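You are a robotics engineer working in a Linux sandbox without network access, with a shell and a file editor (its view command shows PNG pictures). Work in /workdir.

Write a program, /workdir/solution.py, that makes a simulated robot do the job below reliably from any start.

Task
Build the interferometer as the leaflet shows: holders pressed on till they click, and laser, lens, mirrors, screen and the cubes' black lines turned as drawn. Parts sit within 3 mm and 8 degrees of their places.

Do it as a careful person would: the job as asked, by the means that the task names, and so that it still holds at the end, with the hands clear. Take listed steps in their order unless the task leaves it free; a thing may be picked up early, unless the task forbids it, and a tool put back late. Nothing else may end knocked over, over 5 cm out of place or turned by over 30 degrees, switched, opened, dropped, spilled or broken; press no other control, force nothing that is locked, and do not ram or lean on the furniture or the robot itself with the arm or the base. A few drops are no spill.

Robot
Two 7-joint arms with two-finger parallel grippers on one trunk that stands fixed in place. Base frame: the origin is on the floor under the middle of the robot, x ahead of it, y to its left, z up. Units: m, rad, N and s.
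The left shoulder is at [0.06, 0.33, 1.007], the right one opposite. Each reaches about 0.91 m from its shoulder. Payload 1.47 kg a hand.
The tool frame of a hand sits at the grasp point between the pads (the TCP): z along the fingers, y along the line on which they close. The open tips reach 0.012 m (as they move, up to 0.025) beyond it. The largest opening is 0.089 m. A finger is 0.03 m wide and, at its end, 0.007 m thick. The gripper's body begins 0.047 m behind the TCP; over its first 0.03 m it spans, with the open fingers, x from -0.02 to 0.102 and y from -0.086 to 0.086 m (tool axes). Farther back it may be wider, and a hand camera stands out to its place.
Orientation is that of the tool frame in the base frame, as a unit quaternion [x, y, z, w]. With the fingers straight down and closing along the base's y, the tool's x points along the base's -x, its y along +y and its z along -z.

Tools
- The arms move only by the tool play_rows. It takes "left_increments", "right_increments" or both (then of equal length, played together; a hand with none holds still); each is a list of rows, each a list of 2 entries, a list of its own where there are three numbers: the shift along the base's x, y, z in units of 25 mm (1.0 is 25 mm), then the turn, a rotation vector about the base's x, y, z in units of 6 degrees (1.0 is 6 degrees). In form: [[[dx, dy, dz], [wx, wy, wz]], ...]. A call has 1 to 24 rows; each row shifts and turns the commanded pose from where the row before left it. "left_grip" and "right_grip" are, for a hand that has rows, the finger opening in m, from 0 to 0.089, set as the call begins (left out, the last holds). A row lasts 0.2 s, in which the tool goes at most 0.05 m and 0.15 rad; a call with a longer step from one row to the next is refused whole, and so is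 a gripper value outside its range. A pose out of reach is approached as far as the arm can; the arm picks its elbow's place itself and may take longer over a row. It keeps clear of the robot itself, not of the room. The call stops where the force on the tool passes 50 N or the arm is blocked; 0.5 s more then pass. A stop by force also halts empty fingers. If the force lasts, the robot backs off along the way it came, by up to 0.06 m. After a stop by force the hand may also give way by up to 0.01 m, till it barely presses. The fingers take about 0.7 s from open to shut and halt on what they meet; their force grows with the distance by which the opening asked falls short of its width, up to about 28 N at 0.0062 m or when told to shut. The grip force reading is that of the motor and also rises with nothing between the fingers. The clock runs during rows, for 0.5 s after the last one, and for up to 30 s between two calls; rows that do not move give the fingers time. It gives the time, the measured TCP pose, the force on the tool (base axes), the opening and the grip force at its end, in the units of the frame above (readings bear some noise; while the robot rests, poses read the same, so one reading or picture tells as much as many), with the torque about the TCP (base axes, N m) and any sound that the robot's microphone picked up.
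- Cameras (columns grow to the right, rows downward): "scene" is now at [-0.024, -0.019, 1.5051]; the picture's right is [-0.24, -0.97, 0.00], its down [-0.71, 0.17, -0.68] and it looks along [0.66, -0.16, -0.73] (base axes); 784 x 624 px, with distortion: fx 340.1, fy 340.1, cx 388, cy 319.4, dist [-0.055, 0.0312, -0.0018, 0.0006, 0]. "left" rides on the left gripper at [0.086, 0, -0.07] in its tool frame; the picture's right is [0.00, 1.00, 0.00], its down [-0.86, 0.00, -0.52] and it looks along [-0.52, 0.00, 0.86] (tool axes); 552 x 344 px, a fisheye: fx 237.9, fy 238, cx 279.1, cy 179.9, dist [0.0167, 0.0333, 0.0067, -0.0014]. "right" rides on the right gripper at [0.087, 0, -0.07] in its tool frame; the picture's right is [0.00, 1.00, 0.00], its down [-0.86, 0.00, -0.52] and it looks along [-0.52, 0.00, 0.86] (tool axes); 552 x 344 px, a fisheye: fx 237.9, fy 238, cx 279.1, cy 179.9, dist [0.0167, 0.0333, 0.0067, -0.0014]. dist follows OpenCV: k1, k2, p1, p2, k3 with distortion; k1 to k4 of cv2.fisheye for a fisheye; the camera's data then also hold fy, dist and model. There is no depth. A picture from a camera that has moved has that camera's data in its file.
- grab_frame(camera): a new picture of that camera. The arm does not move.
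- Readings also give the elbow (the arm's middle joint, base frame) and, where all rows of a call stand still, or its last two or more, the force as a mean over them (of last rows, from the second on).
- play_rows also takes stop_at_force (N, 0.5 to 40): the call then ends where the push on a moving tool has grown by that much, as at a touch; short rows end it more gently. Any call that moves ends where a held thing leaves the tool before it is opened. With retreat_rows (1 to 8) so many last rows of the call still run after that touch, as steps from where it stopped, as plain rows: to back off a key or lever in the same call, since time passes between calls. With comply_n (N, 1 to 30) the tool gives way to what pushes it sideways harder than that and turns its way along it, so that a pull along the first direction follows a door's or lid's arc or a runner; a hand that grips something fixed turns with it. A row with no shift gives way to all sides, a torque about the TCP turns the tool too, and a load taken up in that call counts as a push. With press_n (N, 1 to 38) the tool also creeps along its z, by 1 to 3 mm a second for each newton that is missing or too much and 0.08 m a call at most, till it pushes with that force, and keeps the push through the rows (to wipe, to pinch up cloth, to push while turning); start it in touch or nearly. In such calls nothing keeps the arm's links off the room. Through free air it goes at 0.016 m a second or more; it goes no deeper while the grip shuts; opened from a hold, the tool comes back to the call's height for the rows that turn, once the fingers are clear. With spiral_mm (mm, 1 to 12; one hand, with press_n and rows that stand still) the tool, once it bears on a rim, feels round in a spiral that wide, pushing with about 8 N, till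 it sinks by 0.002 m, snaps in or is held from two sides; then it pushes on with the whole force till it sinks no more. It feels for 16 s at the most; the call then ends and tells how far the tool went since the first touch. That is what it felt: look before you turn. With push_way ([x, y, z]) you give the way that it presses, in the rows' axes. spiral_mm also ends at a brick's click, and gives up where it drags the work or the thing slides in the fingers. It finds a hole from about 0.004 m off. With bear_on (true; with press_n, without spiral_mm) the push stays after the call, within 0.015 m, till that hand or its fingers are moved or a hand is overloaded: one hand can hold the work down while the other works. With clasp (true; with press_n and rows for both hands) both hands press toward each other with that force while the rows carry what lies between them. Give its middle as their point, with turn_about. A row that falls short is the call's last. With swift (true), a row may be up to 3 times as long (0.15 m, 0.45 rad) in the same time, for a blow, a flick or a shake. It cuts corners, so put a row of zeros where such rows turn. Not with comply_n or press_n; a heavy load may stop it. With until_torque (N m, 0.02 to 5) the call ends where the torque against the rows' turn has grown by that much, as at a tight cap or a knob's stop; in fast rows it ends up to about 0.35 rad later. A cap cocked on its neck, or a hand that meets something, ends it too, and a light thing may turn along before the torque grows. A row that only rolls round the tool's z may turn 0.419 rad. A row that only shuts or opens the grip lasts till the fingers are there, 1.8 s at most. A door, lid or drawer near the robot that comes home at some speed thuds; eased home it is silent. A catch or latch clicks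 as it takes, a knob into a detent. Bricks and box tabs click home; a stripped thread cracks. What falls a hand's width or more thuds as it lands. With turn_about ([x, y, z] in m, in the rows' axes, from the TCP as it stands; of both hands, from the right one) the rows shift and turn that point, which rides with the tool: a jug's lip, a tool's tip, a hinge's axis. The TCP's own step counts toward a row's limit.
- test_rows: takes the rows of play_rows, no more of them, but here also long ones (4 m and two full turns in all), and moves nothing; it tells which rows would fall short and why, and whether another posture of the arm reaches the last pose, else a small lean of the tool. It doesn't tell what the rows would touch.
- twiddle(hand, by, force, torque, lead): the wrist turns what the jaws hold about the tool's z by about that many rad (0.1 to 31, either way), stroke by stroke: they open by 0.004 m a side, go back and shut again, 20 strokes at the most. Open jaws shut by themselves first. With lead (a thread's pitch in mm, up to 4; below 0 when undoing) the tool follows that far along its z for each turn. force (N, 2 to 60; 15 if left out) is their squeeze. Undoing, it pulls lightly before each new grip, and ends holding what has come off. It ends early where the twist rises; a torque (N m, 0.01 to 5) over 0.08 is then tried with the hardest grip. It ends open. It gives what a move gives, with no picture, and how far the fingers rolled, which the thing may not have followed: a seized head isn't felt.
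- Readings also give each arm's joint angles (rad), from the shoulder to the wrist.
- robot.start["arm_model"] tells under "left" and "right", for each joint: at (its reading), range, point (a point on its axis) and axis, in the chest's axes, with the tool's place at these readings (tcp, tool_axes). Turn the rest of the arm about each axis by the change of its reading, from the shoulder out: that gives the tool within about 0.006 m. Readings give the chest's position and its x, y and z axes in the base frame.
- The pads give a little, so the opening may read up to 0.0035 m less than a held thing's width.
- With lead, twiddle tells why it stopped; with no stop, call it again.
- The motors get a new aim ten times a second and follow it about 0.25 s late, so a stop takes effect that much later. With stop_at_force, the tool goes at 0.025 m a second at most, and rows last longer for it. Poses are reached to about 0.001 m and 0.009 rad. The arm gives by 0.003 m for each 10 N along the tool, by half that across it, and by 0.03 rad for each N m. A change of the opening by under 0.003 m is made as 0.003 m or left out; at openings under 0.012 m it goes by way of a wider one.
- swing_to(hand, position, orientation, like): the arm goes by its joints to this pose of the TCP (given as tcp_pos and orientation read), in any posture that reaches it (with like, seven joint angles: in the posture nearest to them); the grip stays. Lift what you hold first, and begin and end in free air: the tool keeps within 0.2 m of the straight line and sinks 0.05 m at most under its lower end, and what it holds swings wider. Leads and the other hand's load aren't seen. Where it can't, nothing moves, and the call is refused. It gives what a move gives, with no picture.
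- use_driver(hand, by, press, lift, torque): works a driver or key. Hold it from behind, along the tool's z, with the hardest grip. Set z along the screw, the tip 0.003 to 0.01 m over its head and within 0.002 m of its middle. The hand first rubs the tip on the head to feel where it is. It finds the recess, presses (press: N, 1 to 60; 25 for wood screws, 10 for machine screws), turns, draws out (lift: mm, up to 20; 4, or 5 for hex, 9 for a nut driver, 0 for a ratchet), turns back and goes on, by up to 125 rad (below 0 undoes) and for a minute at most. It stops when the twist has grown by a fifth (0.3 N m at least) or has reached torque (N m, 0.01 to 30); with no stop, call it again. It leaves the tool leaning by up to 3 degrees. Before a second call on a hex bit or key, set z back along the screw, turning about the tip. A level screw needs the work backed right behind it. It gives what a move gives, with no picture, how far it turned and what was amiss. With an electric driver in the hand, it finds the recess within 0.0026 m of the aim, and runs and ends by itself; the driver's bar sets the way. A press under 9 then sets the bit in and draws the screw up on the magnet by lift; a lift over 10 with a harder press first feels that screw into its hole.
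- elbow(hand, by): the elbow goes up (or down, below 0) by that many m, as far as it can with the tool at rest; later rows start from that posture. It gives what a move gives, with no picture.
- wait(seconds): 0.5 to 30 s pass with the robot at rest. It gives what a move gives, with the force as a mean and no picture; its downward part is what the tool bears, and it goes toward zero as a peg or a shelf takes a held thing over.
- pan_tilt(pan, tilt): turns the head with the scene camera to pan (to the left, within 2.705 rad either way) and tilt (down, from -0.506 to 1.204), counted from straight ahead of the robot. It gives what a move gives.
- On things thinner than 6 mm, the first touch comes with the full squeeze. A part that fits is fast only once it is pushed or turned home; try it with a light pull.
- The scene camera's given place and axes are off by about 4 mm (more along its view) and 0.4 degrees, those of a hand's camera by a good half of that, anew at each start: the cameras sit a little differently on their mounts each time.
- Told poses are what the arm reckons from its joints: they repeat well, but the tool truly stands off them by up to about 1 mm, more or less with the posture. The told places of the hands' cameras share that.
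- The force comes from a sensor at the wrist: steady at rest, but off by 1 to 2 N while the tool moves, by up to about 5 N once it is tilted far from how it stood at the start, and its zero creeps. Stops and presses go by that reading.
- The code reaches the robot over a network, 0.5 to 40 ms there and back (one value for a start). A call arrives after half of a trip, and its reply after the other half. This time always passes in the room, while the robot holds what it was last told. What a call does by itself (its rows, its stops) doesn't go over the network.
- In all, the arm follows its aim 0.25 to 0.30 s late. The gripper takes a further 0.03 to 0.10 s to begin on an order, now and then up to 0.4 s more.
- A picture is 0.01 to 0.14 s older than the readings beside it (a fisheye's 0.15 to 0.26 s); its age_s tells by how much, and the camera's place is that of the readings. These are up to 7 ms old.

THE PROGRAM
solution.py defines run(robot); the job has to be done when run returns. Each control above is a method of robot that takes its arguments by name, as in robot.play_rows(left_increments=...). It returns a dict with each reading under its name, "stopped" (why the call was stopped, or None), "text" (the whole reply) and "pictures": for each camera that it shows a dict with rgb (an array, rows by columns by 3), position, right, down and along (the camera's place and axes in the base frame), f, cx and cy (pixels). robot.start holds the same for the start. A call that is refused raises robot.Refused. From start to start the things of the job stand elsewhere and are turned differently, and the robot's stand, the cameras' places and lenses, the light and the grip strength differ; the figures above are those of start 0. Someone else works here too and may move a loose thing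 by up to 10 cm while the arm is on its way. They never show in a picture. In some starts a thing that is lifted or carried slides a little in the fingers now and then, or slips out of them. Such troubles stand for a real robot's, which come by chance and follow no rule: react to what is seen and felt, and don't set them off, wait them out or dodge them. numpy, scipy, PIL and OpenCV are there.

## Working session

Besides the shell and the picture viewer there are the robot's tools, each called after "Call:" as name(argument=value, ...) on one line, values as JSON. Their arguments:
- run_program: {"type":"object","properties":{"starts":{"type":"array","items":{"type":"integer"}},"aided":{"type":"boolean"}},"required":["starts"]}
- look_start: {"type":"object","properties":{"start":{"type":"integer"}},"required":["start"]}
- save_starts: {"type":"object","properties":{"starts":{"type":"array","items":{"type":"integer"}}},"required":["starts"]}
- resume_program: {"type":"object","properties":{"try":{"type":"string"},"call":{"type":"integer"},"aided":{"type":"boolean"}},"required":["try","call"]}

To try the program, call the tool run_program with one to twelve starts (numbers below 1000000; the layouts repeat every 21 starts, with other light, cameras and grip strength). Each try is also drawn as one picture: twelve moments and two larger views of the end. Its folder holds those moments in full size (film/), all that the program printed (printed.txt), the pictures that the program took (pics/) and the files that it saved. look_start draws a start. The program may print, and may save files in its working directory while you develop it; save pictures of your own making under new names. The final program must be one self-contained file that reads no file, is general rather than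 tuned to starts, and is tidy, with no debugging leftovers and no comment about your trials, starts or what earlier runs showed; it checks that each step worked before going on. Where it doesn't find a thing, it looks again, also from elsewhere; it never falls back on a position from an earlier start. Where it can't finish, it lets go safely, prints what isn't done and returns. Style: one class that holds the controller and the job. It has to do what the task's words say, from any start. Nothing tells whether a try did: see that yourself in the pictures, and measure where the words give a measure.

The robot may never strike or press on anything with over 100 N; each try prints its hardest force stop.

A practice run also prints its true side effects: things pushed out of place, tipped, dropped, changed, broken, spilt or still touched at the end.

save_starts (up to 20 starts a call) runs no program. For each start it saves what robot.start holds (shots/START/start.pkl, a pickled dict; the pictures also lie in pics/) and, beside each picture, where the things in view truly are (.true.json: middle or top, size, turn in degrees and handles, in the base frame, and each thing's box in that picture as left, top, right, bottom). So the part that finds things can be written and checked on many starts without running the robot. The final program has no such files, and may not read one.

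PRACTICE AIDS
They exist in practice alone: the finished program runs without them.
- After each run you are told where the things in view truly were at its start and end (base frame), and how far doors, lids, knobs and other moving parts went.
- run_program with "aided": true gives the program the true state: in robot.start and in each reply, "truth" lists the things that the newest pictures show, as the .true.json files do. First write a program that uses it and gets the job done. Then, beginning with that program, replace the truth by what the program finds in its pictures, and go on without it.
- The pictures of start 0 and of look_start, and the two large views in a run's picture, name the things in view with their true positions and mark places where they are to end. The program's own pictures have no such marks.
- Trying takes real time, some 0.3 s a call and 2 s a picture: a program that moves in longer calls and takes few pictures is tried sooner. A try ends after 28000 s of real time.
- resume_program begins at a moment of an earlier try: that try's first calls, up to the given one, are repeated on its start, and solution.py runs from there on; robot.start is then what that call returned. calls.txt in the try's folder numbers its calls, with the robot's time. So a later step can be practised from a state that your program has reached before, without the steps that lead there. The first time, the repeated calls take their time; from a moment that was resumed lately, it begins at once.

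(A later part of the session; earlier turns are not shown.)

```bash
cd /workdir && cat dev/p3.py dev/tail.py dev/rp.py dev/brief.py
```

```text
# ---------------------------------------------------------------- the job

REST = [[0.0, 0.0, 0.0], [0.0, 0.0, 0.0]]
PLAY = 14 * MM  # how much wider than a part the fingers open
TRIES = 6


class Builder:
    """Drives the robot and builds the interferometer. A step that fails raises RuntimeError."""

    def __init__(self, robot):
        self.robot = robot
        self.reading = robot.start
        self.shoulder = np.add(robot.start['arm_model']['right']['point'][1],
                               robot.start['chest position'])
        self.aim = self.hand()
        self.tare = np.zeros(3)
        self.mount_error = np.eye(4)
        self.level = BENCH_HEIGHT
        self.board = self.bench = self.leaflet = None
        self.parts = []
        self.held = self.grip = self.width = None

    # ------------------------------------------------------------ moving

    def hand(self, side='right'):
        turn = Rotation.from_quat(self.reading[side + '_orientation']).as_rotvec()
        return pose_of(self.reading[side + '_tcp_pos'], turn)

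    def force(self):
        return np.array(self.reading['right_force']) - self.tare

    def bearing(self, place):
        return np.arctan2(*(place - self.shoulder)[1::-1])

    def move(self, *goals, stride=0.04, opening=None, touch=None, rests=1):
        """Takes the hand through some poses. Tells whether it got there without a stop."""
        rows = []
        for goal in goals:
            ahead = self.bearing((self.aim[:3, 3] + goal[:3, 3]) / 2)
            rows += rows_between(self.aim, goal, stride, ahead) + [REST]
            self.aim = goal
        rows = rows[:-1] + [REST] * rests
        options = {'right_grip': float(min(opening, 0.089))} if opening and not self.held else {}
        if touch:
            options['stop_at_force'] = touch
        for first in range(0, len(rows), 24):
            self.reading = self.robot.play_rows(right_increments=rows[first:first + 24], **options)
            if self.reading['stopped']:
                self.aim = self.hand()
                return False
        return True

    def go(self, *goals, **how):
        """A move through free air, which has to arrive."""
        if not self.move(*goals, **how):
            raise RuntimeError(self.reading['stopped'])
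        self.tare = np.array(self.reading['right_force'])
        error = inverse(self.aim) @ self.hand()
        self.aim = self.aim @ pose_of(error[:3, 3] / 2, turn_of(error) / 2)

    def go_exactly(self, goal, **how):
        for _ in range(3):
            self.go(goal, **how)
            error = inverse(goal) @ self.hand()
            if norm(error[:3, 3]) < 0.8 * MM and norm(turn_of(error)) < 0.45 * DEG:
                return

    def set_fingers(self, opening):
        self.reading = self.robot.play_rows(
            right_increments=[REST] * 3, right_grip=float(min(opening, 0.089)))

    def others(self, part=None):
        return [other for other in self.parts if other is not part and other is not self.held]

    def raised(self, hand, lowest):
        """A pose over the hand's at which something, now at the height `lowest`, clears all."""
        top = points_of(self.others())[:, 2].max(initial=self.level + 0.085)
        return shifted(hand, max(0, top + 0.015 - lowest) * Z)

    def clear(self, hand):
        """A pose over the hand's at which the fingers and what they hold are above all things."""
        points = put(hand, corners_of(finger_boxes(0.03)[0]))
        if self.held:
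            points = np.vstack([points, put(hand @ self.grip, self.held.kind.edges[:, :3])])
        return self.raised(hand, points[:, 2].min())

    def travel(self, goal, **how):
        """Up, across and down to a pose."""
        ends = [(self.clear(end), end) for end in (self.aim, goal)]
        self.go(*[over for over, end in ends if over[2, 3] > end[2, 3] + MM], goal, **how)

    # ------------------------------------------------------------ looking

    def look(self):
        """A view from where the hand is. It also follows the board, where that shows."""
        picture = self.robot.grab_frame(camera='right')['pictures']['right']
        view = make_view(picture, self.hand(), self.reading['right_width'], self.mount_error)
        top, view.board, yaws = self.level + BOARD_THICKNESS, None, np.arange(-180, 180, 2.5) * DEG
        if self.board is not None:
            view.board = fit_board(view, upright((*self.board[:2, 3], top), yaw_of(self.board)))
            yaws = yaws[np.abs(wrap(yaws - yaw_of(self.board))) < 45 * DEG]
        if view.board is None:
            view.board = fit_board(view, search_board(view, top, yaws), (9 * MM, 7 * MM, 5 * MM))
        if view.board is not None:
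            self.set_board(view.board)
        return view

    def set_board(self, board):
        for part in self.parts:
            if part.stud:
                part.pose = board @ inverse(self.board) @ part.pose
        self.board = board

    def look_at(self, place, distance=0.27, swing=0.0):
        """A view of a place from above, with the hand turned by `swing` from straight ahead."""
        hands = []
        for lean in np.arange(10, 46, 5) * DEG:
            hand = hand_pose(place, self.bearing(place) + swing, lean)
            hands.append(hand @ pose_of(-CAMERA - distance * unit(np.array([-0.3, 0, 0.95]))))
        costs = [min(strain(self.shoulder, hand), 99) + 0.05 * i for i, hand in enumerate(hands)]
        self.travel(self.clear(hands[np.argmin(costs)]), opening=0.089, rests=3)
        return self.look()

    def on_board(self, x, y, z=0.0):
        return put(self.board, np.array([x, y, z]))

    def find_board(self):
        """Finds the board from high above. Gives the view that shows it."""
        for y in (-0.27, -0.1, -0.42):
            self.travel(hand_pose((0.66, y, 1.05), 0, 20 * DEG), opening=0.089, rests=3)
            view = self.look()
            if view.board is not None:
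                return view
        raise RuntimeError('the board was not found')

    def calibrate(self):
        """Measures how the camera sits on the hand, by the board's dots and a touch of its top."""
        views = [self.find_board()]
        board = upright(self.board[:3, 3], yaw_of(self.board))
        for swing in (-100, 100, 0):
            hand = hand_pose(put(board, np.array([0, -0.05, 0.16])),
                             yaw_of(board) + (90 + swing) * DEG)
            self.go(hand, rests=3)
            views.append(self.look())
        if any(view.board is None or norm((view.board - board)[:3, 3]) > 0.015 for view in views):
            raise RuntimeError('the views of the board disagree')
        seen = fit_mount(views, board)[1][2, 3]
        top = shifted(hand, (seen + tip_length(0.02) - hand[2, 3]) * Z)
        self.go(shifted(top, 0.012 * Z), opening=0.02)
        missed = self.move(shifted(top, -0.012 * Z), stride=0.004, touch=3)
        felt = self.hand()[2, 3] - tip_length(0.02)
        self.go(shifted(hand, -0.04 * Z), opening=0.089, rests=3)
        if missed or self.look().board is None or norm((self.board - board)[:3, 3]) > 0.015:
            raise RuntimeError('its top was not felt where it was seen')
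        self.mount_error, self.board = fit_mount(views, board, felt)
        self.level = self.board[2, 3] - BOARD_THICKNESS
        for view in views:
            view.pose = view.told @ self.mount_error
        return views

    def is_table(self, place):
        """Whether a place lies on the table's top and beside the board."""
        inside = cv2.pointPolygonTest(self.bench, tuple(map(float, place[:2])), True) > 0.008
        return inside and (np.abs(put(inverse(self.board), place)[:2]) > BOARD_SIZE / 2).any()

    def loose(self, model):
        return [part for part in self.parts if part.kind is model and not part.stud]

    def missing(self, model):
        return (sum(step[0] is model for step in STEPS)
                - sum(part.kind is model for part in self.parts))

    def search(self, model, views):
        """Adds what the views show of a kind's missing parts."""
        mirrors = np.array([part.pose[:2, 3] for part in self.loose(MIRROR)])

        def allowed(place):
            if model is SCREEN and len(mirrors) and norm(mirrors - place[:2]).min() > 0.13:
                return False
            return self.is_table(place)

        floor = self.level + (RACK_FLOOR if model in RACKED else 0)
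        self.parts += search_parts(model, views, floor, self.parts, allowed)[:self.missing(model)]

    def survey(self, views=()):
        """Looks over the table around the board, from more than one side while parts are missing."""
        for swing in (0, 70 * DEG, -70 * DEG):
            views = list(views) + [
                self.look_at(self.on_board(x, y), swing=swing)
                for x, y in ((-0.25, 0.02), (-0.03, -0.15), (0.28, -0.08), (0.24, 0.1))]
            if self.bench is None:
                self.bench = bench_outline(views, self.level)
                self.leaflet = leaflet_points(views, self.board, self.level)
            for model in KINDS:
                if self.missing(model):
                    self.search(model, views)
            if not any(self.missing(model) for model in KINDS):
                return

    # ------------------------------------------------------------ planning

    def stack(self, stud):
        """What stands on a stud, from the holder up."""
        return sorted((p for p in self.parts if p.stud == stud), key=lambda p: p.pose[2, 3])

    def drawn(self, stud, turn):
        """The pose that the leaflet gives to the next part on a stud."""
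        height = sum(part.kind.seat for part in self.stack(stud))
        place = self.on_board(*np.multiply(STUDS[stud], MM)) + height * Z
        return upright(place, yaw_of(self.board) + turn * DEG)

    def obstacles(self, part):
        """Points on all that the hand must keep clear of while it handles a part."""
        rim = np.linspace(-1, 1, 61)[:, None, None] * np.array([X, X, Y, Y]) + [Y, -Y, X, -X]
        edge = put(self.board, rim.reshape(-1, 3) * [*BOARD_SIZE / 2, 0]) - 4 * MM * Z
        return np.vstack([self.leaflet, edge, points_of(self.others(part))])

    def effort(self, pose, hand, width, points):
        """How hard it is to hold a part at a pose, with the hand as given in the part's frame."""
        hand = pose @ hand
        effort = max(strain(self.shoulder, h) for h in (hand, self.raised(hand, pose[2, 3])))
        if effort == np.inf:
            return effort
        own = norm((points - pose[:3, 3])[:, :2]) < 0.033
        own &= points[:, 2] < pose[2, 3] + 0.026
        if clearance(hand, width, points[own]) < 0.8 * MM:
            return np.inf
        gap = clearance(hand, width + PLAY, points[~own])
        return np.inf if gap < 2 * MM else effort + (max(0, 12 * MM - gap) / (4 * MM)) ** 2

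    def best_turn(self, model, stud, turn, hand, width, points):
        """Of the turns that look as drawn, the one that is easiest to reach, after its effort."""
        count = model.ways or 12
        return min((self.effort(self.drawn(stud, way), hand, width, points), way)
                   for way in turn + np.arange(count) * 360 / count)

    def plan(self, part, stud, turn):
        """The best way to take a part so that it can be put on a stud, or None."""
        model, points, best = part.kind, self.obstacles(part), Record(cost=np.inf)
        start = upright(part.pose[:3, 3], yaw_of(part.pose))
        for lean in np.arange(0, 46, 2.5) * DEG:
            for heading, width in model.grips:
                hand, cost = grasp(model, heading, width, lean), lean / (8 * DEG)
                if cost < best.cost:
                    cost += self.effort(start, hand, width, points)
                if cost < best.cost:
                    cost += self.best_turn(model, stud, turn, hand, width, points)[0]
                if cost < best.cost:
                    best = Record(cost=cost, hand=hand, width=width)
        return best if best.cost < np.inf else None

    def choose(self, model, stud, turn):
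        """The part to put on a stud: one that is there already, else the farthest in reach."""
        if self.missing(model):
            self.survey()
        place = self.drawn(stud, turn)[:3, 3]
        for part in sorted(self.loose(model), key=lambda part: (
                norm(part.pose[:3, 3] - place) > 0.04, -norm((part.pose[:3, 3] - self.shoulder)[:2]))):
            if self.plan(part, stud, turn):
                return part
        raise RuntimeError('none was found that can be taken')

    # ------------------------------------------------------------ handling

    def above(self, part, hand):
        """The pose over a grasp in which the fingers just clear the part."""
        tips = put(hand, corners_of(finger_boxes(self.width)[0]))[:, 2].min()
        return shifted(hand, (part.pose[2, 3] + part.kind.height + 0.018 - tips) * Z)

    def approach(self, part, stud, turn):
        """Brings the open hand over a part and measures it there. Gives the grasp for it."""
        for _ in range(4):
            plan = self.plan(part, stud, turn)
            if plan is None:
                raise RuntimeError('there is no way to take it')
            start, self.width = upright(part.pose[:3, 3], yaw_of(part.pose)), plan.width
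            self.travel(self.above(part, start @ plan.hand), opening=self.width + PLAY, rests=3)
            board, view = self.board, self.look()
            spread = (6, 6, 0.5, 2, 0.5, 8) if part.kind is MOUNT else STANDING
            guesses = spun(start, (0, 180) if part.kind is MIRROR else (0,))
            score, pose = max((locate(part.kind, guess, [view], self.others(part), 0.008, 10, spread)
                               for guess in guesses), key=lambda match: match[0])
            if score < LIKE:
                self.forget(part)
                raise RuntimeError('it is not where it was')
            part.pose = pose if part.kind.ways else upright(pose[:3, 3], yaw_of(start))
            if is_near(start, part.pose) and is_near(board, self.board):
                return plan.hand
        raise RuntimeError('it keeps moving')

    def forget(self, part):
        self.parts = [other for other in self.parts if other is not part]

    def is_gripping(self):
        return abs(self.reading['right_width'] - self.width) < 2.5 * MM

    def take(self, part, hand):
        """Grips a part that lies under the open hand, and draws it up."""
        middle = put(part.pose, part.kind.contact)
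        hand = upright(middle, yaw_of(part.pose)) @ pose_of(-part.kind.contact) @ hand
        self.go_exactly(shifted(self.above(part, hand), -0.012 * Z))
        if not self.move(hand, stride=0.005, touch=6):
            raise RuntimeError('the fingers met something')
        self.go_exactly(hand)
        before = self.hand()
        self.set_fingers(self.width - 0.01)
        if not self.is_gripping():
            self.set_fingers(self.width + PLAY)
            raise RuntimeError('the grip is not as wide as the part')
        self.held, self.grip = part, inverse(before) @ part.pose
        self.grip = shifted(self.grip, -put(self.grip, part.kind.contact)[1] * Y)
        self.go(shifted(hand, (part.kind.sink + 0.002) * Z), stride=0.008)

    def measure_grip(self, view):
        """Measures how the held part sits between the fingers."""
        model, expected = self.held.kind, view.hand @ self.grip
        axes, views = view.hand[:3, :3], [aimed(view, [], expected[:3, 3])]
        pivot = pose_of(put(expected, model.contact))
        poses = [pivot @ pose_of(turn=angle * DEG * axes[:, 1]) @ inverse(pivot) @ expected
                 for angle in range(-12, 13, 3)]
        slid = best_match(model, poses, views, 0.008, axes.T[::2])[1]
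        slid = fit_part(model, slid, views, (4, 0.3, 4, 0.3, 5, 1), axes)
        kept = fit_part(model, expected, views, (0.7, 0.3, 0.7, 0.3, 0.7, 1), axes)
        scores = [likeness(model, pose, views)[0] for pose in (kept, slid)]
        if max(scores) < LIKE:
            raise RuntimeError('it does not sit in the fingers as it should')
        self.grip = inverse(view.hand) @ (slid if scores[1] > scores[0] + 0.15 else kept)

    def press(self, home, limit, click):
        """Lowers the held part to where the hand is at `home`, and presses it there.

        The arm gives under load and would push outward, so each step leans toward the shoulder
        and follows the sideways force.
        """
        down = -Z - 0.3 * unit((home[:3, 3] - self.shoulder) * [1, 1, 0])
        self.move(shifted(home, -2 * MM * Z), stride=0.005, touch=4)
        for _ in range(20):
            force, short = self.force(), self.hand()[2, 3] - home[2, 3]
            if 'snap' in self.reading['text'] or (not click and short < 2.5 * MM and force[2] > 5):
                return
            if force[2] > limit or short < -0.015 or not self.is_gripping():
                break
            step = (7 * MM if force[2] < limit - 18 else 4 * MM) * down
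            arrived = self.move(shifted(self.aim, step + 0.15 * MM * force * [1, 1, 0]), stride=0.004)
            if not arrived and 'snap' not in self.reading['text']:
                break
        raise RuntimeError('it does not go home')

    def ease(self):
        """Takes the push off the hand, which stays where it is."""
        for _ in range(3):
            if norm(self.force()) > 3:
                self.move(self.hand(), stride=0.006)

    def seat(self, stud, turn):
        """The pose in which the next part goes onto what stands on a stud."""
        goal, below = self.drawn(stud, turn), self.stack(stud)
        if len(below) < 2:
            return goal
        post = below[-1]
        return upright(put(post.pose, post.kind.seat * Z), yaw_of(goal) + post.askew)

    def hand_for(self, pose, height=0.0):
        """The hand's pose that has the held part at some height over a pose."""
        return shifted(pose, height * Z) @ inverse(self.grip)

    def carry(self, stud, turn):
        """Brings the held part over a stud and measures both. Gives the turn to put it in with."""
        model = self.held.kind
        for _ in range(4):
            effort, way = self.best_turn(model, stud, turn, inverse(self.grip), self.width,
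                                         self.obstacles(self.held))
            if effort == np.inf:
                raise RuntimeError('it cannot be put in as it is held')
            hover = self.hand_for(self.seat(stud, way), model.sink + 0.022)
            self.travel(hover, stride=0.03, rests=3)
            view = self.look()
            self.measure_grip(view)
            if view.board is None:
                self.find_board()
            elif is_near(hover, self.hand_for(self.seat(stud, way), model.sink + 0.022)):
                return way
        raise RuntimeError('it keeps moving')

    def fit(self, stud, turn):
        """Seats the held part on the stud under it, turns it as drawn and lets go."""
        part, seat, goal = self.held, self.seat(stud, turn), self.drawn(stud, turn)
        self.go_exactly(self.hand_for(seat, part.kind.sink + 0.004), stride=0.01)
        self.press(self.hand_for(seat), 43 if part.kind is HOLDER else 18, part.kind is HOLDER)
        self.ease()
        twist = wrap(yaw_of(goal) - yaw_of(seat))
        if abs(twist) > 1.5 * DEG:
            axis = pose_of(goal[:3, 3])
            self.move(axis @ upright((0, 0, 0), twist) @ inverse(axis) @ self.aim)
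        self.set_fingers(self.width + PLAY)
        self.held, part.pose = None, goal
        self.aim = self.hand()
        self.go(self.above(part, self.aim), stride=0.012, rests=3)

    def check(self, part, stud, turn):
        """Measures a part that was put on a stud, and books it there if it sits as drawn."""
        view = self.look()
        goal = self.drawn(stud, turn)
        score, part.pose = locate(part.kind, goal, [view], self.others(part), 0.004, 10,
                                  (0.7, 0.7, 3, 0.5, 0.5, 8))
        error = inverse(goal) @ part.pose
        part.askew = yaw_of(error) if part.kind.ways else 0.0
        if score < LIKE or norm(error[:3, 3]) > 3.5 * MM or abs(part.askew) > 5 * DEG:
            raise RuntimeError('it does not sit as drawn')
        part.stud = stud

    def recover(self):
        """Gets the hand clear after a mishap."""
        self.ease()
        if self.held and not self.is_gripping():
            self.forget(self.held)
            self.held = None
        self.aim = self.hand()
        self.go(self.clear(self.aim), stride=0.012)

    def insist(self, what, action, *arguments):
        """Does something, and tries it again where it goes wrong."""
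        for _ in range(TRIES):
            try:
                return action(*arguments)
            except RuntimeError as trouble:
                print(f'{what}: {trouble}')
                self.recover()
        raise RuntimeError(f'gave up on {what}')

    def build(self, model, stud, turn):
        """One entry of the leaflet."""
        if not self.held:
            part = self.choose(model, stud, turn)
            self.take(part, self.approach(part, stud, turn))
        part, turn = self.held, self.carry(stud, turn)
        self.fit(stud, turn)
        self.check(part, stud, turn)

    def get_ready(self):
        """Parks the left hand, and brings the right one over the table with its elbow up."""
        parked = hand_pose((0.36, 0.42, 1.1), np.pi)
        self.robot.play_rows(left_increments=rows_between(self.hand('left'), parked, 0.04, np.pi))
        hand = hand_pose((0.66, -0.27, 1.05), 0, 20 * DEG)
        self.reading = self.robot.swing_to(
            hand='right', position=hand[:3, 3].tolist(), like=[0, 0, 0, 1.6, 0, 1.3, 0],
            orientation=Rotation.from_matrix(hand[:3, :3]).as_quat().tolist())
        self.aim = self.hand()

    def run(self):
        self.get_ready()
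        self.survey(self.insist('the board', self.calibrate))
        for model, stud, turn in STEPS:
            self.insist(f'the {model.name} at the {stud}', self.build, model, stud, turn)
        self.look_at(self.on_board(0, -0.02), 0.33)


def run(robot):
    Builder(robot).run()


# ---- development tail
import pickle, time, os, traceback, copy
LOG = open('log.txt', 'w')
LOOKS = []
def log(*a):
    LOG.write(' '.join(str(x) for x in a) + '\n'); LOG.flush()
def fmt(p): return '(%.1f %.1f %.1f | %.1f %.1f %.1f)' % (*p[:3, 3] / MM, *turn_of(p) / DEG)
def fl(v, n=1): return '[' + ' '.join('%.*f' % (n, x) for x in v) + ']'
def snapshot(b):
    d = {k: copy.deepcopy(v) for k, v in vars(b).items() if k not in ('robot', 'reading', 'parts', 'held', 'leaflet')}
    d['parts'] = [dict(vars(p), kind=p.kind.name, held=p is b.held) for p in b.parts]
    return d
class Spy:
    def __init__(s, robot): s.r = robot; s.start = robot.start; s.Refused = robot.Refused; s.n = 0; s.truth = None
    def __getattr__(s, name):
        def call(**kw):
            r = getattr(s.r, name)(**kw); s.n += 1; b = s.b
            if name == 'grab_frame':
                LOOKS.append(dict(snapshot(b), call=s.n, hand=b.hand(), opening=b.reading['right_width'], truth=r.get('truth'), step=STEP[0], phase=STEP[1]))
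                log('  #%d look %d' % (s.n, len(LOOKS) - 1))
            elif 'right_tcp_pos' in r:
                extra = [l for l in r['text'].split('\n') if not l.startswith(('left', 'right', 'chest', 'head', 'time', 'truth', 'stops so'))]
                e = np.array(r['right_tcp_pos']) - b.aim[:3, 3]
                log('  #%d t%.0f' % (s.n, r['time_s']), len(kw.get('right_increments', [])), fl(np.array(r['right_tcp_pos']) / MM), 'e', fl(e / MM), 'F', fl(r['right_force']), 'M', fl(r['right_torque'], 2), 'w%.1f' % (r['right_width'] / MM), 'T' if 'stop_at_force' in kw else '', ' '.join(extra).replace('(right hand): the force on the tool changed by as much as was asked', 'TOUCH').split('; the commanded')[0][:200], 'SNAP' if 'snap' in r['text'] else '')
            return r
        return call
STEP = ['', '']
_likeness = likeness
def likeness(model, pose, views, shifts=None):
    if shifts is not None: return _likeness(model, pose, views, shifts)
    r = _likeness(model, pose, views)
    if STEP[1] == 'carry': log('    like', '%.2f' % r[0])
    return r
_locate = locate
def locate(model, pose, views, *a, **k):
    s, p = _locate(model, pose, views, *a, **k)
    if len(views) == 1: log('    locate', model.name, '%.2f' % s, fmt(inverse(pose) @ p))
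    return s, p
def traced(name):
    f = getattr(Builder, name)
    def g(self, *a, **k):
        if name == 'build': STEP[0] = a[0].name + '@' + a[1]; log('==', STEP[0])
        elif name not in ('measure_grip', 'set_board', 'plan', 'ease'): log('-', name); STEP[1] = name
        grip, board = self.grip, self.board
        try: r = f(self, *a, **k)
        except RuntimeError as e:
            if name in ('build', 'calibrate'): log('!!', STEP, e)
            raise
        if name == 'measure_grip': log('    grip change', fl(turn_of(self.grip @ inverse(grip)) / DEG), 'contact', fl((put(self.grip, self.held.kind.contact) - put(grip, self.held.kind.contact)) / MM))
        if name == 'set_board' and board is not None: log('    board', fmt(inverse(board) @ self.board))
        if name == 'approach': log('    plan lean %.0f width %.1f' % (np.degrees(np.arccos(-r[2, 2])), self.width / MM))
        if name == 'calibrate': log('    mount', fmt(self.mount_error), 'board', fmt(self.board))
        if name == 'survey': log('    parts', *['%s:%.2f' % (p.kind.name[:7], p.score) for p in self.parts])
        return r
    setattr(Builder, name, g)
for _n in 'build approach take carry fit press check measure_grip set_board calibrate survey recover'.split():
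    if hasattr(Builder, _n): traced(_n)
def run(robot):
    spy = Spy(robot); b = spy.b = Builder(spy); t = time.time()
    try: b.run()
    except Exception: log(traceback.format_exc()); print(traceback.format_exc()[-200:])
    pickle.dump(dict(looks=LOOKS, leaflet=b.leaflet), open('looks.pkl', 'wb'))
    print('real %.0f s, cpu %.0f s, calls %d' % (time.time() - t, time.process_time(), spy.n))
import sys,glob,json,time,pickle; sys.path[:0]=['/workdir','/workdir/dev']
from core import *
from base import loadpic
K={k.name:k for k in KINDS}
_c={}
def looks(run):
    if run not in _c: _c[run]=pickle.load(open(f'/workdir/runs/{run}/looks.pkl','rb'))
    return _c[run]['looks']
def load(run,n):
    L=looks(run)[n]; f=sorted(glob.glob(f'/workdir/runs/{run}/pics/*right.png'),key=lambda f:int(f.split('/')[-1].split('_')[0]))[1:][n]
    b=Builder.__new__(Builder); b.__dict__.update({k:v for k,v in L.items() if k not in('hand','parts')}); b.leaflet=_c[run]['leaflet']
    b.parts=[Record(**dict(p,kind=K[p['kind']])) for p in L['parts']]; b.held=next((p for p in b.parts if p.held),None)
    pic=loadpic(f); v=make_view(pic,L['hand'],L['opening'],L['mount_error']); v.rgb=pic['rgb']; v.file=f
    return b,v,L
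def crop(v,centre,half=.04,n=400,draw=(),gamma=.6):
    a=centre-v.pose[:3,3]; a=unit(a); r=unit(v.pose[:3,0]-a*(a@v.pose[:3,0])); d=np.cross(a,r)
    g=np.linspace(-half,half,n); P=centre+g[None,:,None]*r+g[:,None,None]*d
    uv=project(v,P).astype(np.float32); im=cv2.remap(v.rgb,uv,None,cv2.INTER_CUBIC); im=(255*(im/255.)**gamma).astype(np.uint8)[:,:,::-1].copy()
    for (model,pose,col) in draw:
        e=showing(model,pose,aimed(v,[],centre))[0]; Q=put(pose,e[:,:3])-v.pose[:3,3]; Q=Q*(norm(centre-v.pose[:3,3])/(Q@a))[:,None]
        for x,y in zip(Q@r,Q@d): cv2.circle(im,(int((x+half)/(2*half)*(n-1)*8),int((y+half)/(2*half)*(n-1)*8)),8,col,-1,cv2.LINE_AA,3)
    return im
def grid(ims,cols,out='/workdir/v/a.png'):
    ims=list(ims)
    while len(ims)%cols: ims.append(ims[0]*0)
    cv2.imwrite(out,np.vstack([np.hstack(ims[i:i+cols]) for i in range(0,len(ims),cols)]))
def label(im,t): cv2.putText(im,t,(4,14),0,.45,(0,255,255),1); return im
def fmt(p): return '(%.1f %.1f %.1f | %.1f %.1f %.1f)' % (*p[:3, 3] / MM, *turn_of(p) / DEG)
import sys,re
def brief(run):
    L=open(f'/workdir/runs/{run}/log.txt').read().split('\n'); out=[]; ph=''; cur=''; fz=[]
    def flush():
        nonlocal cur,fz
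        if fz: cur+=' P[%s]'%' '.join(fz); fz=[]
    for l in L:
        if l.startswith('=='): flush(); out.append(cur); cur=l[3:].replace(' ','')[:22]
        elif l.startswith('- '): flush(); ph=l[2:]; cur+=' SURVEY' if ph=='survey' else ''
        elif l.startswith('!!'): flush(); cur+=' !!'+l.split(']')[-1][:60]
        elif 'locate' in l:
            m=re.search(r'(\d\.\d\d) \((\S+) (\S+) (\S+) \| (\S+) (\S+) (\S+)\)',l); cur+=' %s%s(%s,%s,%s|%s)'%(ph[0].upper(),m[1][1:],m[2],m[3],m[4],m[7])
        elif 'plan lean' in l: cur+=' L%s'%l.split()[2]
        elif ' like ' in l: cur+=' '+l.split()[1][1:]
        elif 'grip change' in l: a=re.findall(r'\[(.*?)\]',l); c=a[1].split(); cur+=' G(%s,%s|%s)'%(c[0],c[2],a[0].split()[1])
        elif 'board (' in l and 'mount' not in l:
            v=[float(x) for x in re.findall(r'-?\d+\.\d',l)]
            if max(map(abs,v[:2]))>4.5: cur+=' BOARD(%.0f,%.0f,%.0f)'%(v[0],v[1],v[5])
        elif ph=='press' and ' F [' in l:
            z=re.search(r'\[\S+ \S+ (\S+)\] e',l)[1]; f=re.search(r'F \[\S+ \S+ (\S+)\]',l)[1]
            if len(fz)==0: z0=float(z)
            fz.append('%.1f:%.0f%s'%(z0-float(z),float(f),'S' if 'SNAP' in l else 'B' if 'blocked' in l else ''))
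    flush(); out.append(cur)
    return out
if __name__=='__main__':
    for r in sys.argv[1:]: print('####',r); print('\n'.join(brief(r)))
```

```bash
cd /workdir && ls runs runs/011_start21 runs/011_start21/film && python3 dev/brief.py 011_start21 011_start26 && cat base.py mont.py
```

```text
runs:
002_start0
003_start19
004_start19
005_start5
006_start5
007_start21
007_start22
007_start23
007_start24
007_start25
007_start26
007_start27
007_start28
007_start29
007_start30
007_start31
007_start32
008_start0
009_start26
010_start21
010_start26
010_start30
011_start21
011_start26

runs/011_start21:
calls.txt
film
film.png
log.txt
looks.pkl
pics
printed.txt
solution.py

runs/011_start21/film:
00_0s.png
01_25s.png
02_84s.png
03_107s.png
04_134s.png
05_170s.png
06_234s.png
07_290s.png
08_360s.png
09_451s.png
10_621s.png
11_709s.png
#### 011_start21
 SURVEY
holder@screen A.74(-0.3,0.0,-0.0|-7.1) L18 .64 .67 G(0.3,-0.3|0.4) P[0.0:-0 0.2:7 0.5:14 3.4:18 8.9:19S 8.9:1 8.9:0 -48.5:-0] C.72(0.3,0.2,-0.2|-1.0)
holder@secondcube A.73(-0.5,0.2,-0.0|-0.8) L18 .69 .70 G(0.5,0.2|-0.3) P[0.0:1 0.2:9 1.1:17 4.8:19 6.1:27 9.6:27S 9.6:0 9.6:-0 -48.0:-0] C.73(0.5,-0.5,0.4|-2.9)
holder@farmirror A.65(0.4,0.0,0.4|2.6) L0 .62 .69 G(-0.6,0.8|-0.8) P[0.0:0 0.2:9 2.1:14 4.0:21 5.0:28 8.4:0S 8.5:-0 -47.5:0] C.70(0.4,-0.0,-0.1|1.8)
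holder@nearmirror A.69(-1.1,-0.4,0.1|-4.0) L0 .63 .65 G(0.4,-0.3|0.4) P[0.0:0 1.0:9 2.5:16 9.0:16S 9.1:-1 9.1:-2 9.1:-1 9.0:-0 -46.9:0] C.69(0.2,0.2,0.4|-0.0)
holder@firstcube A.67(-0.2,0.1,0.3|4.7) L0 .62 .65 G(-0.1,-0.2|0.5) P[0.0:-1 0.7:7 2.6:15 6.8:19S 6.9:-0 6.9:0 -49.4:-0] C.67(0.2,0.5,0.1|-4.2)
holder@lens A.68(0.5,-0.1,0.2|6.4) L0 .58 .64 G(-0.6,0.1|0.6) P[0.0:0 1.0:8 2.4:15 7.8:16S 7.8:0 7.9:-0 -49.4:0] C.72(0.2,-0.0,0.3|2.2)
holder@laser A.66(-0.0,-0.2,0.3|-3.7) L0 .64 .65 G(0.1,-0.2|-0.1) P[0.0:-1 0.4:7 2.2:15 5.1:18 8.5:23S 8.5:-1 8.4:-0 -48.1:-0] C.69(0.5,-0.1,0.5|-2.8)
lenspost@lens A.61(0.2,-0.1,0.2|0.1) L15 .59 .57 G(0.2,-0.6|0.5) P[0.0:0 0.1:6 0.0:0 0.0:-0 -51.0:-1] C.54(0.1,0.1,-0.2|0.3)
lasercradle@laser A.77(0.5,-0.8,0.0|0.3) L28 .77 .84 G(0.4,0.2|0.0) P[0.0:-1 3.4:-1 6.3:-0 9.7:-0 13.0:0 17.3:1 20.1:2 24.6:1 28.3:1 28.3:7 28.1:-2 28.0:-1 -11.6:-0] C.77(0.6,-1.4,-0.8|0.5)
screenclip@screen A.80(0.3,-0.6,-0.0|-0.6) L5 .51 .53 G(-0.2,0.2|-0.1) .53 .56 G(-0.6,0.2|0.2) .51 .57 G(0.3,0.7|0.2) .55 .55 G(-0.4,-0.3|-0.0) P[0.0:-0 3.9:-1 6.6:0 10.8:0 14.1:1 17.1:1 21.3:1 24.4:2 28.0:2 28.8:7 28.8:0 28.7:-0 -15.8:-1] C.69(0.5,-2.3,-1.0|-0.1)
cubetable@secondcube A.80(-0.8,0.2,-0.1|0.4) L30 .71 .76 G(-0.6,0.2|0.0) P[0.0:2 0.0:8 0.0:2 0.0:2 0.0:2 0.8:-0 -39.4:-1] C.69(0.1,-0.1,-1.2|-0.5)
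cubetable@firstcube A.86(-0.9,-0.6,-0.3|-0.5) L0 .59 .59 G(-0.4,-0.1|-0.4) P[0.0:-0 0.0:6 0.0:-0 0.0:-0 -38.3:-1] C.75(-0.1,0.1,-0.2|0.1)
kinematicmount@farmirr A.50(0.1,-0.8,-0.2|0.4) L13 .62 .63 G(-1.5,-0.3|-1.1) P[0.0:-1 3.1:-1 6.6:-0 9.1:0 13.7:-0 17.6:0 20.9:0 24.2:1 27.7:1 27.8:7 27.8:-2 27.1:-0 -31.8:-1] C.55(-0.3,-0.4,-1.8|1.1)
kinematicmount@nearmir A.64(-0.9,-1.8,-0.2|-1.0) L0 .57 .62 G(-0.7,-0.0|-0.3) P[0.0:-1 0.0:5 0.0:-2 0.0:-0 -59.5:-1] C.61(0.0,-0.4,-1.8|-0.3)
beamsplittercube@secon A.58(0.3,-0.3,-0.1|-0.2) L2 .76 .75 G(-0.5,-0.3|-0.6) P[0.0:-0 0.1:5 0.1:-0 0.1:-0 -34.8:-1] C.73(-0.4,-0.2,-0.0|-1.0)
beamsplittercube@first A.69(0.2,-0.1,0.1|0.8) L2 .72 .70 G(-0.9,0.4|-0.2) P[0.0:-1 0.1:5 0.1:-1 0.1:-1 -34.0:-1] C.77(-0.0,-0.1,-0.4|0.3)
laser@laser A.42(-0.3,0.8,-0.5|-0.6) L0 .44 .45 G(-0.2,0.3|0.3) P[0.0:-1 0.1:5 0.0:-0 0.0:-1 -33.4:-1] C.49(0.6,-1.3,-0.5|1.1)
screen@screen A.46(-0.0,-0.2,-0.3|-0.4) L5 .66 .68 G(-0.5,0.1|-0.2) P[0.0:2 0.0:6 0.0:-0 0.0:-1 -53.1:-1] C.75(0.7,-1.2,0.4|-0.6)
mirrorslide@farmirror A.75(0.4,-0.3,-0.1|0.7) A.55(1.2,-4.8,0.0|-1.1) L28 .75 .73 G(0.0,0.2|-0.1) P[0.0:-0 0.2:4 0.2:-1 0.2:-1 -41.5:-1] C.65(4.0,-0.1,0.7|-0.3) !! it does not sit as drawn
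mirrorslide@farmirror A.47(-4.2,-0.0,0.0|0.3) A.33(3.9,-6.1,0.0|-4.9) A.64(0.6,-0.4,-0.1|0.2) A.45(0.6,-5.6,0.0|-1.1) L28 .73 .79 G(-0.1,0.2|-0.2) P[0.0:-0 0.1:4 0.1:-1 0.1:-1 -42.1:-1] C.69(0.0,0.3,-0.2|0.2)
mirrorslide@nearmirror A.31(-0.1,-0.1,-0.3|-0.7) A.20(-0.0,0.0,0.0|-0.0) L0 .07 .27 !! it does not sit in the fingers as it should
mirrorslide@nearmirror .13 .20 !! it does not sit in the fingers as it should
mirrorslide@nearmirror .11 .11 !! it does not sit in the fingers as it should
mirrorslide@nearmirror .08 .11 !! it does not sit in the fingers as it should
mirrorslide@nearmirror .09 .11 !! it does not sit in the fingers as it should
mirrorslide@nearmirror .10 .21 !! it does not sit in the fingers as it should
#### 011_start26
 BOARD(-5,-0,-0) SURVEY
holder@screen A.65(-0.4,-0.4,0.2|-2.8) L8 .62 .65 G(-0.0,-0.4|0.5) P[0.0:-0 0.3:6 1.8:14 3.3:18 8.7:20S 8.7:-1 8.7:-0 8.7:0 -48.8:0] C.71(0.0,-0.7,0.4|-4.2)
holder@secondcube A.68(-0.2,0.1,0.4|2.8) L0 .61 .63 G(0.2,-0.1|0.7) P[0.0:0 0.1:10 2.9:15 7.6:17S 7.6:0 7.6:0 -48.4:-0] C.69(0.5,-0.1,0.2|6.4)
holder@farmirror A.70(0.2,-0.3,0.2|1.9) L0 .59 .66 G(-0.6,0.3|0.9) P[0.0:0 0.1:10 3.0:15 4.8:21 8.7:24S 8.7:0 8.8:0 -47.9:-0] C.67(0.9,-0.2,0.8|-0.6)
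holder@nearmirror A.65(0.3,0.1,0.5|8.3) L0 !! stopped in row 5 (right hand): the held thing left the tool
holder@nearmirror SURVEY A.67(-0.3,-0.3,0.5|0.4) L0 .63 .63 G(0.1,-0.2|0.6) P[0.0:0 1.2:9 3.2:16 6.4:21 9.7:0S 9.7:0 -47.2:0] C.72(0.3,-0.1,0.1|0.9)
holder@firstcube A.68(0.1,-0.1,0.2|5.6) L0 .66 .66 G(0.5,0.6|-0.3) P[0.0:0 0.3:9 3.0:15 4.8:23 9.1:27S 9.0:0 9.0:0 -47.6:0] C.70(0.1,-0.2,-0.0|-10.1)
holder@lens A.66(0.3,0.3,0.3|0.5) L0 .63 .65 G(-0.6,-0.0|0.6) P[0.0:0 0.1:9 2.8:16 4.4:23 8.4:27S 8.4:-0 8.1:0 -47.7:0] C.70(0.3,-0.1,0.2|0.2)
holder@laser A.66(-0.1,0.1,0.4|6.8) L0 .64 .64 G(-0.0,-0.4|0.4) P[0.0:-0 0.9:8 2.3:17 5.2:21 9.2:0S 9.2:0 -47.6:0] C.73(0.2,0.0,0.3|6.6)
lenspost@lens A.66(-0.2,-1.0,0.6|0.1) L2 .47 .49 G(0.7,-0.2|0.5) P[0.0:-0 0.0:6 0.1:12 0.3:18] !! it does not go home
lenspost@lens .33 .54 G(-8.7,9.7|-3.5) .54 .54 G(-0.2,0.1|-0.4) P[0.0:1 0.0:6 0.0:12 0.2:17 0.5:22] !! it does not go home
lenspost@lens .52 .52 G(-0.4,-0.2|-0.5) P[0.0:0 0.0:6 0.1:12 0.1:17 0.2:22] !! it does not go home
lenspost@lens .54 .54 G(-0.0,-0.0|-0.4) P[0.0:0 0.0:6 -0.1:12 -0.1:17 0.4:22] !! it does not go home
lenspost@lens .52 .54 G(-0.1,-0.2|-0.6) P[0.0:1 0.0:6 0.0:12 0.1:18] !! it does not go home
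lenspost@lens .53 .56 G(0.2,-0.1|-0.5) P[0.0:1 0.0:6 0.1:12 0.1:17 0.3:22] !! it does not go home
import numpy as np, cv2, pickle, json
from scipy.spatial.transform import Rotation as Rot

def rays(pic, uv):
    uv=np.asarray(uv,float).reshape(-1,1,2)
    K=np.array([[pic['f'],0,pic['cx']],[0,pic.get('fy',pic['f']),pic['cy']],[0,0,1]])
    D=np.asarray(pic['dist'],float)
    if pic['model']=='fisheye':
        x=(uv[:,0,0]-K[0,2])/K[0,0]; y=(uv[:,0,1]-K[1,2])/K[1,1]
        rd=np.hypot(x,y)+1e-12; t=rd.copy()
        for _ in range(10):
            t2=t*t
            t=t-(t*(1+t2*(D[0]+t2*(D[1]+t2*(D[2]+t2*D[3]))))-rd)/(1+t2*(3*D[0]+t2*(5*D[1]+t2*(7*D[2]+t2*9*D[3]))))
        d=np.stack([np.sin(t)*x/rd,np.sin(t)*y/rd,np.cos(t)],1)
    else:
        n=cv2.undistortPoints(uv,K,D).reshape(-1,2)
        d=np.c_[n,np.ones(len(n))]; d/=np.linalg.norm(d,axis=1)[:,None]
    return d@np.array([pic['right'],pic['down'],pic['along']])
def onplane(pic,uv,z):
    d=rays(pic,uv); p=np.asarray(pic['position'])
    return p+d*((z-p[2])/d[:,2])[:,None]
def project(pic,P):
    P=np.asarray(P,float); sh=P.shape[:-1]
    c=(P.reshape(-1,3)-pic['position'])@np.array([pic['right'],pic['down'],pic['along']]).T
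    D=pic['dist']
    if pic['model']=='fisheye':
        r=np.hypot(c[:,0],c[:,1])+1e-12; t=np.arctan2(r,c[:,2]); t2=t*t
        s=t*(1+t2*(D[0]+t2*(D[1]+t2*(D[2]+t2*D[3]))))/r
        x,y=c[:,0]*s,c[:,1]*s
    else:
        a,b=c[:,0]/c[:,2],c[:,1]/c[:,2]; r2=a*a+b*b
        k=1+r2*(D[0]+r2*(D[1]+r2*D[4]))
        x=a*k+2*D[2]*a*b+D[3]*(r2+2*a*a); y=b*k+D[2]*(r2+2*b*b)+2*D[3]*a*b
    return np.stack([x*pic['f']+pic['cx'],y*pic.get('fy',pic['f'])+pic['cy']],1).reshape(sh+(2,))
def loadpic(path):
    p=json.load(open(path[:-4]+'.json'))
    p={k:(np.array(v) if isinstance(v,list) else v) for k,v in p.items()}
    p['rgb']=cv2.imread(path)[:,:,::-1].copy()
    return p
DOWN=Rot.from_quat([0,1,0,0])
def down(yaw=0,pitch=0):
    """yaw deg about z; pitch>0 tips the fingers forward"""
    return Rot.from_euler('z',yaw,degrees=True)*Rot.from_euler('y',-pitch,degrees=True)*DOWN
class Ctl:
    def __init__(s,robot):
        s.r=robot; s.last=robot.start
        s.cmd={h:(np.array(robot.start[h+'_tcp_pos']),Rot.from_quat(robot.start[h+'_orientation'])) for h in('left','right')}
    def pose(s,h):
        return np.array(s.last[h+'_tcp_pos']),Rot.from_quat(s.last[h+'_orientation'])
    def rows(s,h,p,R,step=.04,n=None):
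        p0,R0=s.pose(h)
        d=np.asarray(p)-p0; w=(R*R0.inv()).as_rotvec()
        n=n or int(max(1,np.ceil(np.linalg.norm(d)/step),np.ceil(np.linalg.norm(w)/.14)))
        return [[list(d/n/.025),list(w/n/np.radians(6))]]*n
    def move(s,h,p,R=None,grip=None,step=.04,**kw):
        if R is None: R=s.pose(h)[1]
        rows=s.rows(h,p,R,step)
        while rows:
            a={h+'_increments':rows[:24]}; rows=rows[24:]
            if grip is not None: a[h+'_grip']=grip
            s.last=s.r.play_rows(**a,**kw)
            if s.last['stopped']: break
        q,Q=s.pose(h)
        print(h,'->',np.round(p,4),'err mm',np.round((q-p)*1e3,1),'deg',np.round(np.degrees((Q*R.inv()).as_rotvec()),2),'F',s.last[h+'_force'],'w',s.last[h+'_width'],s.last['stopped'],'q',s.last[h+'_joint angles'],'pics',list(s.last.get('pictures',{})))
        return s.last
def tri(obs):
    A=np.zeros((3,3));b=np.zeros(3)
    for pic,uv in obs:
        d=rays(pic,uv)[0]; M=np.eye(3)-np.outer(d,d); A+=M; b+=M@pic['position']
    return np.linalg.solve(A,b)
class Kin:
    def __init__(s,start,h):
        m=start['arm_model'][h]; c=np.array(start['chest position'])
        s.at=np.array(m['at']); s.rng=np.array(m['range']); s.pt=np.array(m['point'])+c
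        s.ax=np.array(m['axis']); s.ax/=np.linalg.norm(s.ax,axis=1)[:,None]
        s.tcp=np.array(m['tcp'])+c; s.R0=Rot.from_matrix(np.array(m['tool_axes']).T).as_matrix()
    def fk(s,q):
        R=np.eye(3);t=np.zeros(3);A=[];P=[]
        for i in range(7):
            A.append(R@s.ax[i]);P.append(R@s.pt[i]+t)
            r=cv2.Rodrigues(s.ax[i]*(q[i]-s.at[i]))[0]
            t=t+R@(s.pt[i]-r@s.pt[i]);R=R@r
        p=R@s.tcp+t;A=np.array(A);P=np.array(P)
        return p,R@s.R0,np.r_[np.cross(A,p-P).T,A.T],P
    def ik(s,p,R,q,it=60,bias=.2):
        q=np.array(q,float);R=R.as_matrix()
        for k in range(it):
            a,B,J,_=s.fk(q); e=np.r_[p-a,cv2.Rodrigues(R@B.T)[0].ravel()*.3]; J[3:]*=.3
            Ji=J.T@np.linalg.inv(J@J.T+1e-4*np.eye(6))
            dq=Ji@e
            if k<it-15: dq+=(np.eye(7)-Ji@J)@(-bias*q*np.array([0,0,1,0,.3,0,0]))
            q+=dq*min(1,.3/np.abs(dq).max())
            q[6]=(q[6]+np.pi)%(2*np.pi)-np.pi
            q[:6]=np.clip(q[:6],s.rng[:6,0],s.rng[:6,1])
        return q,np.linalg.norm(e)
import sys,cv2,numpy as np
out,sc,cols=sys.argv[1],float(sys.argv[2]),int(sys.argv[3])
ims=[]
for f in sys.argv[4:]:
    im=cv2.imread(f); im=cv2.resize(im,None,fx=sc,fy=sc,interpolation=cv2.INTER_CUBIC if sc>=1 else cv2.INTER_AREA)
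    cv2.putText(im,f.split('/')[-1],(5,15),0,.5,(0,255,255),1); ims.append(im)
H=max(i.shape[0] for i in ims);W=max(i.shape[1] for i in ims)
ims=[np.pad(i,((0,H-i.shape[0]),(0,W-i.shape[1]),(0,0))) for i in ims]
while len(ims)%cols: ims.append(ims[0]*0)
cv2.imwrite(out,np.vstack([np.hstack(ims[i:i+cols]) for i in range(0,len(ims),cols)]))
```

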